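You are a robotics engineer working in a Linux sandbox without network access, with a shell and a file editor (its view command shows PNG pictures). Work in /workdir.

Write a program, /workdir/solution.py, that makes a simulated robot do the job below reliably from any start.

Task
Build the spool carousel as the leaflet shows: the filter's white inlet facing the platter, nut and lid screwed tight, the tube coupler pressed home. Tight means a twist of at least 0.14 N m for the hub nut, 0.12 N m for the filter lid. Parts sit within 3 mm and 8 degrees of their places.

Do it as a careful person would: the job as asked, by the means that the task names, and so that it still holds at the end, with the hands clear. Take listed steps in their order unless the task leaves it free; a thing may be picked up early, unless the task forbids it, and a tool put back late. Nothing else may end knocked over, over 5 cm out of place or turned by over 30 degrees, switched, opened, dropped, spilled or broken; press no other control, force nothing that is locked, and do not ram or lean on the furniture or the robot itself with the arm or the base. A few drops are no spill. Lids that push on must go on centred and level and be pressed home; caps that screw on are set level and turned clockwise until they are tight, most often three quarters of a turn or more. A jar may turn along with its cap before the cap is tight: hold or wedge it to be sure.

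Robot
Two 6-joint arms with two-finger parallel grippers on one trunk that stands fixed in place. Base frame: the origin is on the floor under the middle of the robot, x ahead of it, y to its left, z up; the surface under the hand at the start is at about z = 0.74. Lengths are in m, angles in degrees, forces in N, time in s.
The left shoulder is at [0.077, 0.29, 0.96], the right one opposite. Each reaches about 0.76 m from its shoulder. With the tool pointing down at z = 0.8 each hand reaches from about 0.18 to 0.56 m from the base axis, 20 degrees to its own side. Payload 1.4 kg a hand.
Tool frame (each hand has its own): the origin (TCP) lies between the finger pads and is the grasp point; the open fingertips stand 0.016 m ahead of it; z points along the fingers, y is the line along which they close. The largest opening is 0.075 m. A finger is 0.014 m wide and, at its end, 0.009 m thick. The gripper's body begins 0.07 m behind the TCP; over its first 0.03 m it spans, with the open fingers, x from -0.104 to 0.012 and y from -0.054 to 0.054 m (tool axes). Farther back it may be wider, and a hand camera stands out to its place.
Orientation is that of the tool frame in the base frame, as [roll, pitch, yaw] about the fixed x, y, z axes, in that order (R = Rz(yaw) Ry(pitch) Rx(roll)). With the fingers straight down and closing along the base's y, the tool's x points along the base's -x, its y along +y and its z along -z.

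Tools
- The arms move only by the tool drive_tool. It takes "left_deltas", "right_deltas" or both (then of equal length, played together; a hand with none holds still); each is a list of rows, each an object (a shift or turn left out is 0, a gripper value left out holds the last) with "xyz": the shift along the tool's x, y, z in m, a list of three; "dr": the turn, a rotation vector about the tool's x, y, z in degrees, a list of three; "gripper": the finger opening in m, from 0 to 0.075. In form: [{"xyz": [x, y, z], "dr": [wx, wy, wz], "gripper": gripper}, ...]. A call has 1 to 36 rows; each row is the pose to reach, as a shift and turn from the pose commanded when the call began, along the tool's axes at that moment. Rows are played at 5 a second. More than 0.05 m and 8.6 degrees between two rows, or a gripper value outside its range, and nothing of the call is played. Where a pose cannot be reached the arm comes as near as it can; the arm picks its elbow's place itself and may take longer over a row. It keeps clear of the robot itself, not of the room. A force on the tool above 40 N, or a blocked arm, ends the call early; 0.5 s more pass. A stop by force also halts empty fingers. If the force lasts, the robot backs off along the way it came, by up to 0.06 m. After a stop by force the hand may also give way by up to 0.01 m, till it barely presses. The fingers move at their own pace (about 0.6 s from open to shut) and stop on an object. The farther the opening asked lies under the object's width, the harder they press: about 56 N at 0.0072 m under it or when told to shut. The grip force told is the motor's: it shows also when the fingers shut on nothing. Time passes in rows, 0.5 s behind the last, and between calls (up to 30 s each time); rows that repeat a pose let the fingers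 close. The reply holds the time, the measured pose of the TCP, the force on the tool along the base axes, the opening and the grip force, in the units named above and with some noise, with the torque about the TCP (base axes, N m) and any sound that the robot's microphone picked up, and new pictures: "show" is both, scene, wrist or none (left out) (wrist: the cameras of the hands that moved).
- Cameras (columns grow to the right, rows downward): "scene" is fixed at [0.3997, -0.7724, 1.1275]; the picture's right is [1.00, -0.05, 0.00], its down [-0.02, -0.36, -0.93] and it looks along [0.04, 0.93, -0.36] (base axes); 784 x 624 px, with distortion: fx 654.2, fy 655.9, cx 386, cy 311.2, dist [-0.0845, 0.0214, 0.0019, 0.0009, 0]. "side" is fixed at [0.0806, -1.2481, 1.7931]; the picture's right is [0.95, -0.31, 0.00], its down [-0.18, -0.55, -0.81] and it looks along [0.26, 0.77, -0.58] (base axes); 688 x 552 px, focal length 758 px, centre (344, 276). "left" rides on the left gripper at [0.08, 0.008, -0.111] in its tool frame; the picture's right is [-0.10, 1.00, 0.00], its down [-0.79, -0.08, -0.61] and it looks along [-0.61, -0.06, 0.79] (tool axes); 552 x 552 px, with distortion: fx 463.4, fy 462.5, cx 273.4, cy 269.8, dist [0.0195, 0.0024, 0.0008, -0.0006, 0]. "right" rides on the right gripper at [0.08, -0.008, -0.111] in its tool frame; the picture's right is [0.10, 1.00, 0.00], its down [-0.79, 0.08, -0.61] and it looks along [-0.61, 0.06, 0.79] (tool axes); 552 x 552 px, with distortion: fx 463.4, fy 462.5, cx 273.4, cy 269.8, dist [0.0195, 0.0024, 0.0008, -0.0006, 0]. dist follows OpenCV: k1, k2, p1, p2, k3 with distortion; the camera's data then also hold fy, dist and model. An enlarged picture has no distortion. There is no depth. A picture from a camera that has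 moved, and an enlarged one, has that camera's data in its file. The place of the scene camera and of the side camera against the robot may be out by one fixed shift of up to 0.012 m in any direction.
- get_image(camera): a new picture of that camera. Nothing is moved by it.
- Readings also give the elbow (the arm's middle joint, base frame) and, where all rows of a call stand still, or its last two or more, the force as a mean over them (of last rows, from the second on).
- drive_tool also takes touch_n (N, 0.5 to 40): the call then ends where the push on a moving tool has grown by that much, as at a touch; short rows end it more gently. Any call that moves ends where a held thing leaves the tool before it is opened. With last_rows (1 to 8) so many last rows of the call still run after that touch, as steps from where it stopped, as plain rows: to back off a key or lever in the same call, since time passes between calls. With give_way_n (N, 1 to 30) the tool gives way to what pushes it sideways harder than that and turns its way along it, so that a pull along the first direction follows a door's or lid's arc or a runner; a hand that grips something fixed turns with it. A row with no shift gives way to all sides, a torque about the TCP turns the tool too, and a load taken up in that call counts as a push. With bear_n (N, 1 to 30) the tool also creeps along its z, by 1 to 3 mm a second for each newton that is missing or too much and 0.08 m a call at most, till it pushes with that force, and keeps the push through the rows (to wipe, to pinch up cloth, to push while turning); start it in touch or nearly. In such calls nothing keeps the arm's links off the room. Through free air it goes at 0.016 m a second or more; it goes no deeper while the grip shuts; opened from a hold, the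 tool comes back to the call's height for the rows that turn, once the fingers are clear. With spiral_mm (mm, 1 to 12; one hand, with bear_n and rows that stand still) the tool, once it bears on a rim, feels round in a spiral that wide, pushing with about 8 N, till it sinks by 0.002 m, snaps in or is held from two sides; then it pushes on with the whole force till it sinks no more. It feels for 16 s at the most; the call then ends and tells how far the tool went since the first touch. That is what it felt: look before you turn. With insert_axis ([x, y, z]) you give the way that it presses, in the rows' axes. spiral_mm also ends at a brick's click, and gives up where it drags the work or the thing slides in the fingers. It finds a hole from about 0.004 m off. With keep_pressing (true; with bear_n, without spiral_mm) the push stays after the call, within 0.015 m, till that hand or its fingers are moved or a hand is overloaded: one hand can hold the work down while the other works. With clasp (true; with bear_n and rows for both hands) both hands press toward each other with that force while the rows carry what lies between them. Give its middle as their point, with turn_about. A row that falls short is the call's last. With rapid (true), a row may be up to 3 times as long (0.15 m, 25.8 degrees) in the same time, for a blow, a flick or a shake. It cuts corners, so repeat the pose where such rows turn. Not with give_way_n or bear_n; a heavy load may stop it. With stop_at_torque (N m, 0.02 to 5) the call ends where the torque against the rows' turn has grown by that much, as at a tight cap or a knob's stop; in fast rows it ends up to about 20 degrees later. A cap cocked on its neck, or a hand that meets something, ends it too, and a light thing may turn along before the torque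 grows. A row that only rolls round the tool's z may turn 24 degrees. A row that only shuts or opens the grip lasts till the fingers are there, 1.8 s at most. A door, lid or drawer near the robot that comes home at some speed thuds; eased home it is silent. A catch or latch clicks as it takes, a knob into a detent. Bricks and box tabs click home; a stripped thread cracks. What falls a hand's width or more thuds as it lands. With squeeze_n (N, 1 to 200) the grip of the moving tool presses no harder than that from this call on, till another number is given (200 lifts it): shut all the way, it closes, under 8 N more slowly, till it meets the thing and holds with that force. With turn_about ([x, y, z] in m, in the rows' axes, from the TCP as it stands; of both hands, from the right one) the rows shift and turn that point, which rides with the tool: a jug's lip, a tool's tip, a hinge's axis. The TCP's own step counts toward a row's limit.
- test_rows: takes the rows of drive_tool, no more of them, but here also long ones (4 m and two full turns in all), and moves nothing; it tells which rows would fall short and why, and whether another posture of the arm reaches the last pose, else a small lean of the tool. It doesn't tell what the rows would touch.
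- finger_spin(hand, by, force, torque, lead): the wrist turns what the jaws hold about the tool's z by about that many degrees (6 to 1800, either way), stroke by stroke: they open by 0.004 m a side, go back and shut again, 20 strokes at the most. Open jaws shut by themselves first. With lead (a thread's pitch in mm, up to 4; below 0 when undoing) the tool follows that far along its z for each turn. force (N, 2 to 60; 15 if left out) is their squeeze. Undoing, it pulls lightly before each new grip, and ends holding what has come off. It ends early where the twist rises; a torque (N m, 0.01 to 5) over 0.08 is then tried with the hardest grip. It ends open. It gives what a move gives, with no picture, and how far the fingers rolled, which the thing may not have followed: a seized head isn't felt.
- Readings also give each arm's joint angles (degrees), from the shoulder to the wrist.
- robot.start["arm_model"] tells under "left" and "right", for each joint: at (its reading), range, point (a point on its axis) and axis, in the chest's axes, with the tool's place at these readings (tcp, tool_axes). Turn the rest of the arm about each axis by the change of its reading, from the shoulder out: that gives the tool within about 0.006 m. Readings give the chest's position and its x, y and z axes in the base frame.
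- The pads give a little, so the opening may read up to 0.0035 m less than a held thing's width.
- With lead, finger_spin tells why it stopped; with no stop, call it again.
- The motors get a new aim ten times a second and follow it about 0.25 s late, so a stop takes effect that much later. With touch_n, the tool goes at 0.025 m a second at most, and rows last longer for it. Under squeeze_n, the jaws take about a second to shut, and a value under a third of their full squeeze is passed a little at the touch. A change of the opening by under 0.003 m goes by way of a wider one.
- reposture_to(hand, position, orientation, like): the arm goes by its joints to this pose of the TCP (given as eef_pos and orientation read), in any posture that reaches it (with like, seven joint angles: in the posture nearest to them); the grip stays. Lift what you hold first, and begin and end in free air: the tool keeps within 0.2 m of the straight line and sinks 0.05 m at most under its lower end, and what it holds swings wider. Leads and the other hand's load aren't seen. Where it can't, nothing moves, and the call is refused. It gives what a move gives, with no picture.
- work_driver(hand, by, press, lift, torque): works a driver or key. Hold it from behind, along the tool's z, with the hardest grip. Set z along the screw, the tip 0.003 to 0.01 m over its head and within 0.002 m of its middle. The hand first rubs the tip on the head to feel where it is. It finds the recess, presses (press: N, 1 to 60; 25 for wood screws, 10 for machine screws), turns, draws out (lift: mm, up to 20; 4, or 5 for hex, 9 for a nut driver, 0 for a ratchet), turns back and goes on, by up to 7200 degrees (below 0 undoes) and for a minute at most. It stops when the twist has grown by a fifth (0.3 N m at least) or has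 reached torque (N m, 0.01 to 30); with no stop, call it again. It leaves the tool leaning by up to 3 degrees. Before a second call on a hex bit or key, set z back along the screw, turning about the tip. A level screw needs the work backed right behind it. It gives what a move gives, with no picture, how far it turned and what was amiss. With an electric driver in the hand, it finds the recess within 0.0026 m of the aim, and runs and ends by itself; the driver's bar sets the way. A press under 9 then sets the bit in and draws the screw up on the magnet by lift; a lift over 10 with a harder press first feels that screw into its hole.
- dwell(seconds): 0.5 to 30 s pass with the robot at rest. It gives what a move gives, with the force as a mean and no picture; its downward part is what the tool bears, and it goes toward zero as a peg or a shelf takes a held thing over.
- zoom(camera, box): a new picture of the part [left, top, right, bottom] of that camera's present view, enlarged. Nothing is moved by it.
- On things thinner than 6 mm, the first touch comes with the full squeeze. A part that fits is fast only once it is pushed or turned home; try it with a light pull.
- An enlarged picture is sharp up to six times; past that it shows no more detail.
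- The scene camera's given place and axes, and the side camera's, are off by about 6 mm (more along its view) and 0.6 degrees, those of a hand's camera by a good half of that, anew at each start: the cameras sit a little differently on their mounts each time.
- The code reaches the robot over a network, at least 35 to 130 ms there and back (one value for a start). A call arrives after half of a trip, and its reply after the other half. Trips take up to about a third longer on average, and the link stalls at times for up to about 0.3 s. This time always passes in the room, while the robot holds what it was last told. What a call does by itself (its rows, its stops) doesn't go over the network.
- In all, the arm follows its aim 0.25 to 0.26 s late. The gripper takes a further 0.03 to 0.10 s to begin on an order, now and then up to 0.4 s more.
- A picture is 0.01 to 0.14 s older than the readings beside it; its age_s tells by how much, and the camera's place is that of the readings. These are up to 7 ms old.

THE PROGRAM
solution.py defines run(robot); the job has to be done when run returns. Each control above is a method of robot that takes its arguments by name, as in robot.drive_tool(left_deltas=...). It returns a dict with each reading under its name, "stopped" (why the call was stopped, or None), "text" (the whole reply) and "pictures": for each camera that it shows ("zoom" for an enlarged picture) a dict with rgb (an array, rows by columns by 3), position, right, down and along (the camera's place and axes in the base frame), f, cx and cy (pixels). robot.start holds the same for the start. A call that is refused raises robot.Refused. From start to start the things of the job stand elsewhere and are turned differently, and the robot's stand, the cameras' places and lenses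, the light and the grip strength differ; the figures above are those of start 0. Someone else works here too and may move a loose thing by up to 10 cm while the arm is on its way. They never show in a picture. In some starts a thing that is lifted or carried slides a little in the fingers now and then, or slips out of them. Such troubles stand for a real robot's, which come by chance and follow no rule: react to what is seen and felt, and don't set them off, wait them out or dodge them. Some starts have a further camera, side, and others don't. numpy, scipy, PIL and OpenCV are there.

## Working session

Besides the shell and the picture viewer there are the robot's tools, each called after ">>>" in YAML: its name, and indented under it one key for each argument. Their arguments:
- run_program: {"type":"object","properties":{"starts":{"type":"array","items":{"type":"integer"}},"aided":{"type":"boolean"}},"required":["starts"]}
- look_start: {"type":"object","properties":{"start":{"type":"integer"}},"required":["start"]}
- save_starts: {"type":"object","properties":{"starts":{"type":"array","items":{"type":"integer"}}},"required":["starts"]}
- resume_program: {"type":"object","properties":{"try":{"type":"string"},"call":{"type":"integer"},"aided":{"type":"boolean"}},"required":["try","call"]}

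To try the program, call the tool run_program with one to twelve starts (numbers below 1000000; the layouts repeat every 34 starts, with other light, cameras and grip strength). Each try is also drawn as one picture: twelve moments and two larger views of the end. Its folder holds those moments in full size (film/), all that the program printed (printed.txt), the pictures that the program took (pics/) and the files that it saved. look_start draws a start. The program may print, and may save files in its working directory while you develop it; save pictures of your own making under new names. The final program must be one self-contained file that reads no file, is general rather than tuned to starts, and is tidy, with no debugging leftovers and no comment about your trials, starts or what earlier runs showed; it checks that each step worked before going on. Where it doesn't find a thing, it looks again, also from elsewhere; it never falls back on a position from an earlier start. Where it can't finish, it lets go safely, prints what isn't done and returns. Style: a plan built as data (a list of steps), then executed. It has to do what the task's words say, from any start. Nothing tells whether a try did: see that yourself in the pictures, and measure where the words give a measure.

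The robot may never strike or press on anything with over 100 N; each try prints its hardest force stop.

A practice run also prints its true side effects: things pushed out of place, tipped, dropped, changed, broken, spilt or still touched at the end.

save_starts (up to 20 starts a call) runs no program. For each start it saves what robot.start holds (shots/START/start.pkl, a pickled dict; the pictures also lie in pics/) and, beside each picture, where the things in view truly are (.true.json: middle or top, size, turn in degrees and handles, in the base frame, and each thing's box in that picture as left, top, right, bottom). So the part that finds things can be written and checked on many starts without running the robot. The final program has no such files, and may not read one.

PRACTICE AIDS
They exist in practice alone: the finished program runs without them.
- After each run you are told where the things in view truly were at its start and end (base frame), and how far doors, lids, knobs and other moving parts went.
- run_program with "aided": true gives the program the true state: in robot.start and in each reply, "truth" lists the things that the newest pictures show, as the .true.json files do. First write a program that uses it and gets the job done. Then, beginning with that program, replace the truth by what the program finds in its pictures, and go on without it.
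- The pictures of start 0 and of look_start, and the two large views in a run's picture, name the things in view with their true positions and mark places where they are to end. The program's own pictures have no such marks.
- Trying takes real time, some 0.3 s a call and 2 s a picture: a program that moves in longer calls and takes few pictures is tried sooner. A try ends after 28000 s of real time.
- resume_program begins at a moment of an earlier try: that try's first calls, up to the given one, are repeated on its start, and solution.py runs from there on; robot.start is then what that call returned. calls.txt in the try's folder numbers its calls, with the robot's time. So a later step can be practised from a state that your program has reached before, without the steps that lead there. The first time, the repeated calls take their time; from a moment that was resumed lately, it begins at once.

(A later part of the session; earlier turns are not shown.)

```bash
cd /workdir && ls -la . src dev runs
```

```text
.:
total 96
drwxr-xr-x  9 agent agent  4096 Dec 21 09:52 .
drwxr-xr-x 22 root  root   4096 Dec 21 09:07 ..
drwxr-xr-x  3 agent agent  4096 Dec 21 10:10 dev
drwxr-xr-x  2 agent agent  4096 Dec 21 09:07 pics
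drwxr-xr-x 11 agent agent  4096 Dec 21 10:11 runs
drwxr-xr-x 36 agent agent  4096 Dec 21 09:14 shots
-rw-r--r--  1 agent agent 55282 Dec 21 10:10 solution.py
drwxr-xr-x  2 agent agent  4096 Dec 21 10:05 src
drwxr-xr-x  3 agent agent  4096 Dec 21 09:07 start0
drwxr-xr-x  2 agent agent  4096 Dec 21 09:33 tmp

dev:
total 608144
drwxr-xr-x 3 agent agent      4096 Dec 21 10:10 .
drwxr-xr-x 9 agent agent      4096 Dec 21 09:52 ..
drwxr-xr-x 2 agent agent      4096 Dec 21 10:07 __pycache__
-rw-r--r-- 1 agent agent       544 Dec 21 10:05 build.py
-rw-r--r-- 1 agent agent      2183 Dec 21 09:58 bundle.py
-rw-r--r-- 1 agent agent      3853 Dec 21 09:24 cal1.py
-rw-r--r-- 1 agent agent      1793 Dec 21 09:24 cal2.py
-rw-r--r-- 1 agent agent 622608441 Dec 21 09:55 cal3.pkl
-rw-r--r-- 1 agent agent      2002 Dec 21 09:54 cal3.py
-rw-r--r-- 1 agent agent      1751 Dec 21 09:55 cal4.py
-rw-r--r-- 1 agent agent     18970 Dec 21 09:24 cal_005.pkl
-rw-r--r-- 1 agent agent      1973 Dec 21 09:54 dims.py
-rw-r--r-- 1 agent agent      3801 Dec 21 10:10 exp1.py
-rw-r--r-- 1 agent agent       165 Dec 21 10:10 fake.py
-rw-r--r-- 1 agent agent     11696 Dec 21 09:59 finger.pkl
-rw-r--r-- 1 agent agent      2722 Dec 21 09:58 finger.py
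-rw-r--r-- 1 agent agent     11803 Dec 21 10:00 finger2.pkl
-rw-r--r-- 1 agent agent      1449 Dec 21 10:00 finger2.py
-rw-r--r-- 1 agent agent      1881 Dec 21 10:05 harness.py
-rw-r--r-- 1 agent agent      2349 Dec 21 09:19 kin.py
-rw-r--r-- 1 agent agent      1071 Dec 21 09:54 lib.py
-rw-r--r-- 1 agent agent      3754 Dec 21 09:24 vis0.py
-rw-r--r-- 1 agent agent      1364 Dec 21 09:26 wrap.py

runs:
total 44
drwxr-xr-x 11 agent agent 4096 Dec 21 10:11 .
drwxr-xr-x  9 agent agent 4096 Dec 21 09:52 ..
drwxr-xr-x  4 agent agent 4096 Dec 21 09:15 003_start0
drwxr-xr-x  4 agent agent 4096 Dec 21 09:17 004_start14
drwxr-xr-x  4 agent agent 4096 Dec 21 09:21 005_start0
drwxr-xr-x  4 agent agent 4096 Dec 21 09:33 006_start10
drwxr-xr-x  4 agent agent 4096 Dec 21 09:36 007_start10
drwxr-xr-x  4 agent agent 4096 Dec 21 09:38 008_start10
drwxr-xr-x  4 agent agent 4096 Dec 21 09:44 009_start10
drwxr-xr-x  4 agent agent 4096 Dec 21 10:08 010_start10
drwxr-xr-x  4 agent agent 4096 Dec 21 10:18 011_start10

src:
total 76
drwxr-xr-x 2 agent agent  4096 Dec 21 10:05 .
drwxr-xr-x 9 agent agent  4096 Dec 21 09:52 ..
-rw-r--r-- 1 agent agent  6595 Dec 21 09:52 a_geometry.py
-rw-r--r-- 1 agent agent  9782 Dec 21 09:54 b_solids.py
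-rw-r--r-- 1 agent agent  4114 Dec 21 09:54 c_parts.py
-rw-r--r-- 1 agent agent  9480 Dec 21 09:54 d_vision.py
-rw-r--r-- 1 agent agent 10038 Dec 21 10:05 e_arm.py
-rw-r--r-- 1 agent agent  3133 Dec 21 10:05 f_calibration.py
-rw-r--r-- 1 agent agent  1944 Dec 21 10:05 g_finding.py
-rw-r--r-- 1 agent agent  6254 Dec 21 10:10 h_room.py
```

```bash
cd /workdir && cat src/a_geometry.py src/e_arm.py
```

```text
"""Builds the spool carousel with two soft arms that are guided by their hand cameras.

The arms first calibrate themselves on the carousel's base plate and survey the table. Then the
steps of PLAN are carried out in order: each part is found, picked up, measured in the fingers,
lined up with its place, put there and checked in a fresh picture.

Lengths are in metres and angles in radians unless a name or a docstring says otherwise.
"""
from dataclasses import dataclass, field

import cv2
import numpy as np
from scipy.optimize import least_squares
from scipy.spatial import ConvexHull
from scipy.spatial.transform import Rotation

MM = 1e-3
DEG = np.pi / 180
TABLE = 0.74
UP = np.array([0.0, 0.0, 1.0])


class Trouble(Exception):
    """Something did not go as it should; the step may be tried again."""


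# ---------------------------------------------------------------------------------------------
# Poses
# ---------------------------------------------------------------------------------------------

def rot(vector):
    """Rotation matrix of a rotation vector."""
    return cv2.Rodrigues(np.array(vector, float))[0]


def rotvec(R):
    return Rotation.from_matrix(R[:3, :3]).as_rotvec()


def pose(R=None, p=(0, 0, 0)):
    T = np.eye(4)
    if R is not None:
        T[:3, :3] = R
    T[:3, 3] = p
    return T


def inv(T):
    return pose(T[:3, :3].T, -T[:3, :3].T @ T[:3, 3])


def apply(T, points):
    return np.asarray(points, float) @ T[:3, :3].T + T[:3, 3]


def unit(v):
    return v / (np.linalg.norm(v, axis=-1, keepdims=True) + 1e-12)


def spin(angle):
    return pose(rot(UP * angle))


def shifted(T, shift):
    return pose(T[:3, :3], T[:3, 3] + shift)


def raised(T, height):
    return shifted(T, UP * height)


def nudged(T, step):
    """T shifted by step[:3] and turned about its own origin by step[3:], both along outer axes."""
    return pose(rot(step[3:]) @ T[:3, :3], T[:3, 3] + step[:3])


def difference(T, origin):
    """The step that nudges `origin` into T."""
    return np.r_[T[:3, 3] - origin[:3, 3], rotvec(T[:3, :3] @ origin[:3, :3].T)]


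def heading(T):
    return np.arctan2(T[1, 0] - T[0, 1], T[0, 0] + T[1, 1])


def wrap(angle, period=2 * np.pi):
    return (angle + period / 2) % period - period / 2


def angle_between(a, b):
    return np.arccos(np.clip(unit(a) @ unit(b), -1, 1))


def swing(a, b):
    """The smallest rotation that turns direction a into direction b."""
    return rot(unit(np.cross(a, b)) * angle_between(a, b))


def apart(A, B):
    """Distance between two poses, seen from above."""
    return np.linalg.norm(A[:2, 3] - B[:2, 3])


def tool_pose(point, yaw, pitch):
    """Fingers down, closing level; a positive pitch points them towards `yaw`, away from the camera."""
    return pose(rot(UP * yaw) @ rot([0, -pitch, 0]) @ np.diag([-1.0, 1.0, -1.0]), point)


# ---------------------------------------------------------------------------------------------
# Kinematics
# ---------------------------------------------------------------------------------------------

LIMITS = np.array([[-148, 173], [-88, 118], [2, 175], [-88, 88], [2, 178], [-118, 118]]) * DEG


class Chain:
    """The six joints of one arm; `side` is 1 for the left arm and -1 for the right one."""

    def __init__(self, side):
        self.side = side
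        self.shoulder = np.array([0.06, 0.3 * side, 0.96])
        self.points = self.shoulder + np.array([
            [0, 0, -0.0409], [0.02, 0, 0], [0.02, 0, 0.264], [-0.04, 0, 0.509],
            [-0.0795, 0, 0.583], [-0.04, -0.0353 * side, 0.583]])
        self.axes = np.array([[0, 0, -side], [0, 1, 0], [0, 1, 0], [0, 1, 0], [-side, 0, 0], [0, 1, 0]], float)
        self.tool = pose([[1, 0, 0], [0, 0, -side], [0, side, 0]], self.shoulder + [0.004, -0.1663 * side, 0.583])

    def frames(self, q):
        """The tool's pose, and a point and the direction of each joint's axis."""
        T, points, axes = np.eye(4), [], []
        for point, axis, angle in zip(self.points, self.axes, q):
            points.append(apply(T, point))
            axes.append(T[:3, :3] @ axis)
            R = rot(axis * angle)
            T = T @ pose(R, point - R @ point)
        return T @ self.tool, np.array(points), np.array(axes)

    def forward(self, q):
        return self.frames(q)[0]

    def jacobian(self, q, point):
        _, points, axes = self.frames(q)
        return np.r_[np.cross(axes, point - points).T, axes.T]

    def gravity(self, q):
        """Rough torque of the arm's own weight on each joint."""
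        T, points, axes = self.frames(q)
        centres = np.array([points[0], (points[1] + points[2]) / 2, (points[2] + points[3]) / 2,
                            points[4], points[5], apply(T, [-0.044, 0, -0.08])])
        weights = np.outer([0, 1.4, 1.0, 0.45, 0.35, 0.7], -9.81 * UP)
        return np.array([axes[j] @ np.cross(centres[j:] - points[j], weights[j:]).sum(0) for j in range(6)])

    def inverse(self, T):
        """Joint angles for one tool pose or for an array of them; NaN where it is out of reach."""
        R = T[..., :3, :3]
        wrist = T[..., :3, 3] - R @ [0.044, 0, 0.1663] - self.shoulder
        azimuth = np.arctan2(wrist[..., 1], wrist[..., 0])
        c, s = np.cos(azimuth)[..., None], np.sin(azimuth)[..., None]
        out, across, up = c * R[..., 0, :] + s * R[..., 1, :], c * R[..., 1, :] - s * R[..., 0, :], R[..., 2, :]
        q5 = np.arccos(np.clip(-self.side * across[..., 2], -1, 1))
        slope = np.arctan2(out[..., 2], up[..., 2])
        u = np.hypot(wrist[..., 0], wrist[..., 1]) - 0.02 - 0.074 * np.sin(slope)
        w = wrist[..., 2] - 0.074 * np.cos(slope)
        upper, fore, crank = 0.264, np.hypot(0.06, 0.245), np.arctan2(0.06, 0.245)
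        cosine = (u * u + w * w - upper ** 2 - fore ** 2) / (2 * upper * fore)
        bend = np.arccos(np.where(abs(cosine) <= 1, cosine, np.nan))
        q2 = np.arctan2(u, w) - np.arctan2(fore * np.sin(bend), upper + fore * np.cos(bend))
        x_out = np.cos(slope) * out[..., 0] - np.sin(slope) * up[..., 0]
        x_up = np.sin(slope) * out[..., 0] + np.cos(slope) * up[..., 0]
        q6 = np.arctan2(-self.side * np.sin(q5) * across[..., 0] - np.cos(q5) * x_up, x_out)
        return np.stack([-self.side * azimuth, q2, bend + crank, wrap(slope - q2 - bend - crank), q5, q6], -1)

    @staticmethod
    def room(q):
        """How far the joints are from their limits and from a straight elbow."""
        margin = np.minimum(q - LIMITS[:, 0], LIMITS[:, 1] - q).min(-1)
        return np.nan_to_num(np.minimum(margin, q[..., 2] - 24 * DEG), nan=-1.0)


# ---------------------------------------------------------------------------------------------
# The hand and the arm
# ---------------------------------------------------------------------------------------------

WIDE_OPEN = 0.075
SHELF = Shape([block('dark', (-400, 135), (-700, 700), (780, 865))])


class Hand:
    """The gripper at some opening: the outline of its fingers, and what it hides from its camera."""

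    OUTLINES = ([(6.04, 2.62, 16), (6.12, 7.34, -11.05), (6.33, 20.92, -44)],
                [(5.5, 0, 16), (-4.86, 0, 16), (-17.55, 0.05, 2.18), (-47.5, 2.08, -31)])
    PIECES = ([(x, y, z) for xs, ys, z in (((-5.5, 6.5), (-0.5, 3.6), 17), ((-31, 6.7), (-0.5, 8.2), -11))
               for x in xs for y in ys],
              [(x, y, z) for xs, ys, z in (((-31, 6.7), (-0.5, 8.2), -10), ((-100, 7), (2, 31), -62))
               for x in xs for y in ys])
    BODY = block('dark', (-110, 13), (-80, 80), (-120, -56))
    middle = np.zeros(3)

    def __init__(self, opening):
        self.half = opening / 2 / MM
        self.solids = [self.BODY] + [Convex('dark', finger) for piece in self.PIECES for finger in self.pair(piece)]

    def pair(self, points):
        return [(np.array(points) + [0, self.half, 0]) * [1, side, 1] for side in (-1, 1)]

    def edges(self, eye):
        lines = [(a * MM, b * MM) for o in self.OUTLINES for line in self.pair(o) for a, b in zip(line, line[1:])]
        points = np.vstack([a + np.outer(np.linspace(0.15, 0.85, 12), b - a) for a, b in lines])
        return points, np.repeat([unit(b - a) for a, b in lines], 12, 0), np.ones(len(points))

    def blocks(self, points, eye):
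        return np.any([solid.blocks(points, eye) for solid in self.solids], 0)


class Arm:
    """One arm. The poses it takes and gives are true ones; its calibration relates them to the motors'."""

    STIFFNESS = np.array([80.0, 80.0, 80.0, 10.0, 10.0, 10.0])
    FRICTION = np.array([0.22, 0.7, 0.65, 0.42, 0.38, 0.33]) * DEG
    FLEX = np.array([0, 0.03, 0.08, 0.35, 0.35, 0]) * DEG
    PLAY = np.array([0.1, 0, 0, 0, 0.06, 0.06]) * DEG

    def __init__(self, robot, name, side):
        self.robot, self.name, self.chain = robot, name, Chain(side)
        self.offsets, self.flex, self.play = np.zeros(6), self.FLEX, self.PLAY
        self.mount, self.white = np.eye(4), np.ones(3)
        self.lags = np.array([-self.FRICTION, self.FRICTION])
        self.slack = np.zeros(6)
        self.q = None
        self.take(robot.start)
        self.aim = self.chain.forward(self.q)
        self.goal = self.pose
        self.lens = View(robot.start['pictures'][name])
        self.told_camera = inv(self.aim) @ self.lens.told

    # Readings and calibration

    def take(self, reply):
        self.reply = reply
        turn = Rotation.from_euler('xyz', self.reading('orientation'), degrees=True).as_matrix()
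        q = self.chain.inverse(pose(turn, self.reading('eef_pos')))
        if np.isnan(q).any():
            q = self.reading('joint angles')[[0, 1, 3, 4, 5, 6]] * DEG
        if self.q is not None:
            self.slack = np.clip(self.slack + (q - self.q) / (0.15 * DEG), -1, 1)
        self.q = q
        self.width = float(self.reading('grip_width'))

    def reading(self, name):
        return np.array(self.reply[f'{self.name}_{name}'], float)

    def deviation(self, q, slack):
        return self.offsets + self.flex * self.chain.gravity(q) - self.play * slack

    @property
    def pose(self):
        return self.chain.forward(self.q + self.deviation(self.q, self.slack))

    @property
    def camera(self):
        """The camera's pose in the tool's frame."""
        return self.mount @ self.told_camera

    def motors(self, T):
        """The motor angles that put the tool at a true pose, with the play in the middle."""
        q = self.chain.inverse(T)
        if np.isnan(q).any():
            raise Trouble(f'the {self.name} arm cannot reach that far')
        return q - self.deviation(q - self.offsets, 0)

    def room(self, T):
        q = self.chain.inverse(T)
        return np.minimum(Chain.room(q), Chain.room(q - self.offsets))

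    # Pictures

    def view(self, picture, q, slack, opening):
        tool = self.chain.forward(q + self.deviation(q, slack))
        view = View(picture, blockers=[(Hand(opening), tool), (SHELF, np.eye(4))], white=self.white)
        view.place = tool @ self.mount @ inv(self.chain.forward(q)) @ view.told
        view.tool, view.source = tool, (picture, q, slack, opening)
        return view

    def look(self):
        """A fresh picture from the hand's camera."""
        reply = self.reply
        if self.name not in reply.get('pictures', {}):
            reply = self.robot.get_image(camera=self.name)
        self.reply = dict(self.reply, pictures={})
        return self.view(reply['pictures'][self.name], self.q, self.slack, self.width)

    def zoom(self, point, radius):
        """An enlarged picture of what lies within `radius` of a point."""
        self.lens.place = self.pose @ self.camera
        size = self.lens.size
        half = int(np.clip(radius / self.lens.pixel_size(point), size.min() / 8, size.min() / 2 - 1))
        u, v = np.clip(self.lens.project(point), half, size - half).astype(int).tolist()
        reply = self.robot.zoom(camera=self.name, box=[u - half, v - half, u + half, v + half])
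        return self.view(reply['pictures']['zoom'], self.q, self.slack, self.width)

    # Motion

    def drive(self, qs, grip=None, show=False, **options):
        """Commands motor angles, one set a row; steps that are too long for a row are divided."""
        aims, last = [], self.aim
        for q in qs:
            step = difference(self.chain.forward(q), last)
            count = int(max(np.linalg.norm(step[:3]) / 0.048, np.linalg.norm(step[3:]) / (8.3 * DEG))) + 1
            aims += [nudged(last, step * (k + 1) / count) for k in range(count)]
            last = aims[-1]
        for first in range(0, len(aims), 36):
            batch = aims[first:first + 36]
            deltas = [inv(self.aim) @ aim for aim in batch]
            rows = [{'xyz': d[:3, 3].tolist(), 'dr': (rotvec(d) / DEG).tolist()} for d in deltas]
            if grip is not None:
                rows[0]['gripper'] = float(np.clip(grip, 0, WIDE_OPEN))
            if show and first + 36 >= len(aims):
                options['show'] = 'wrist'
            self.take(self.robot.drive_tool(**{self.name + '_deltas': rows}, **options))
            self.aim = batch[-1]
            if self.reply['stopped']:
                self.aim = self.chain.forward(self.q)
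                self.goal = self.pose
                raise Trouble(f'the {self.name} arm was stopped: {self.reply["stopped"]}')

    @property
    def command(self):
        return self.chain.inverse(self.aim)

    def anchor(self):
        """Sets the commanded pose outright, to where the arm is. Only for free air."""
        T = self.chain.forward(self.q)
        angles = Rotation.from_matrix(T[:3, :3]).as_euler('xyz', degrees=True)
        self.take(self.robot.reposture_to(hand=self.name, position=T[:3, 3].tolist(), orientation=angles.tolist()))
        self.aim, self.lags = T, np.array([-self.FRICTION, self.FRICTION])

    def lead(self, way):
        """What must be added to each motor's command to overcome friction and play, going `way` (-1 to 1)."""
        return self.lags.mean(0) + way * (self.lags[1] - self.lags[0]) / 2

    def pushing(self, q, wrench):
        """What must be added to the motors' commands for the tool to exert a wrench."""
        return self.chain.jacobian(q, self.chain.forward(q)[:3, 3]).T @ wrench / self.STIFFNESS

    def follow(self, path, hold=0, grip=None, show=False, free=True, wrench=None, **options):
        """Moves through true poses, one a row. In free air it learns how far each joint trails."""
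        start = self.q - self.play * self.slack
        qs = np.array([self.motors(T) for T in path])
        way, edge, rows = np.zeros(6), start, []
        for q in qs:
            moved = abs(q - edge) > 0.04 * DEG
            way = np.where(moved, np.sign(q - edge), way)
            edge = np.where(moved, q, edge)
            rest = np.where(way == 0, self.q, q + self.play * way)
            rows.append(rest + self.lead(way) + (0 if wrench is None else self.pushing(q, wrench)))
        self.goal = path[-1]
        self.drive(rows + rows[-1:] * hold, grip, show, **options)
        if free and hold:
            trail = np.clip(rows[-1] - self.q, -3 * DEG, 3 * DEG)
            for side, lags in zip((-1, 1), self.lags):
                lags += 0.7 * (trail - lags) * (way == side)
            self.lags[1] = np.maximum(self.lags[1], self.lags[0] + 0.6 * self.FRICTION)

    def glide(self, T, step=0.03, **options):
        """Moves straight to a pose, at most `step` a row, easing in and out."""
        self.follow(straight(self.goal, T, step), **options)

    def error(self, T, point=(0, 0, 0)):
        """How far a point that rides with the tool is from where it would be with the tool at T."""
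        return apply(self.pose, point) - apply(T, point)

    def settle(self, T, tolerance, point=(0, 0, 0), tries=5, **options):
        """Closes in on a nearby pose; height counts half."""
        for _ in range(tries):
            if np.linalg.norm(self.error(T, point) * [1, 1, 0.5]) < tolerance:
                break
            self.follow([T], hold=1, **options)
        self.goal = T

    def grip(self, opening, rows=3, **options):
        self.drive([self.command] * rows, opening, **options)


def eased(length):
    """Fractions of a way that is `length` rows long at full speed."""
    count = int(np.ceil(length * 1.3 + 0.5 * (length > 0.6))) or 1
    t = np.arange(1, count + 1) / count
    return 0.4 * t + 0.6 * t * t * (3 - 2 * t)


def straight(start, end, step):
    change = difference(end, start)
    length = max(np.linalg.norm(change[:3]) / step, np.linalg.norm(change[3:]) / (8 * DEG))
    return [nudged(start, change * t) for t in eased(length)]
```

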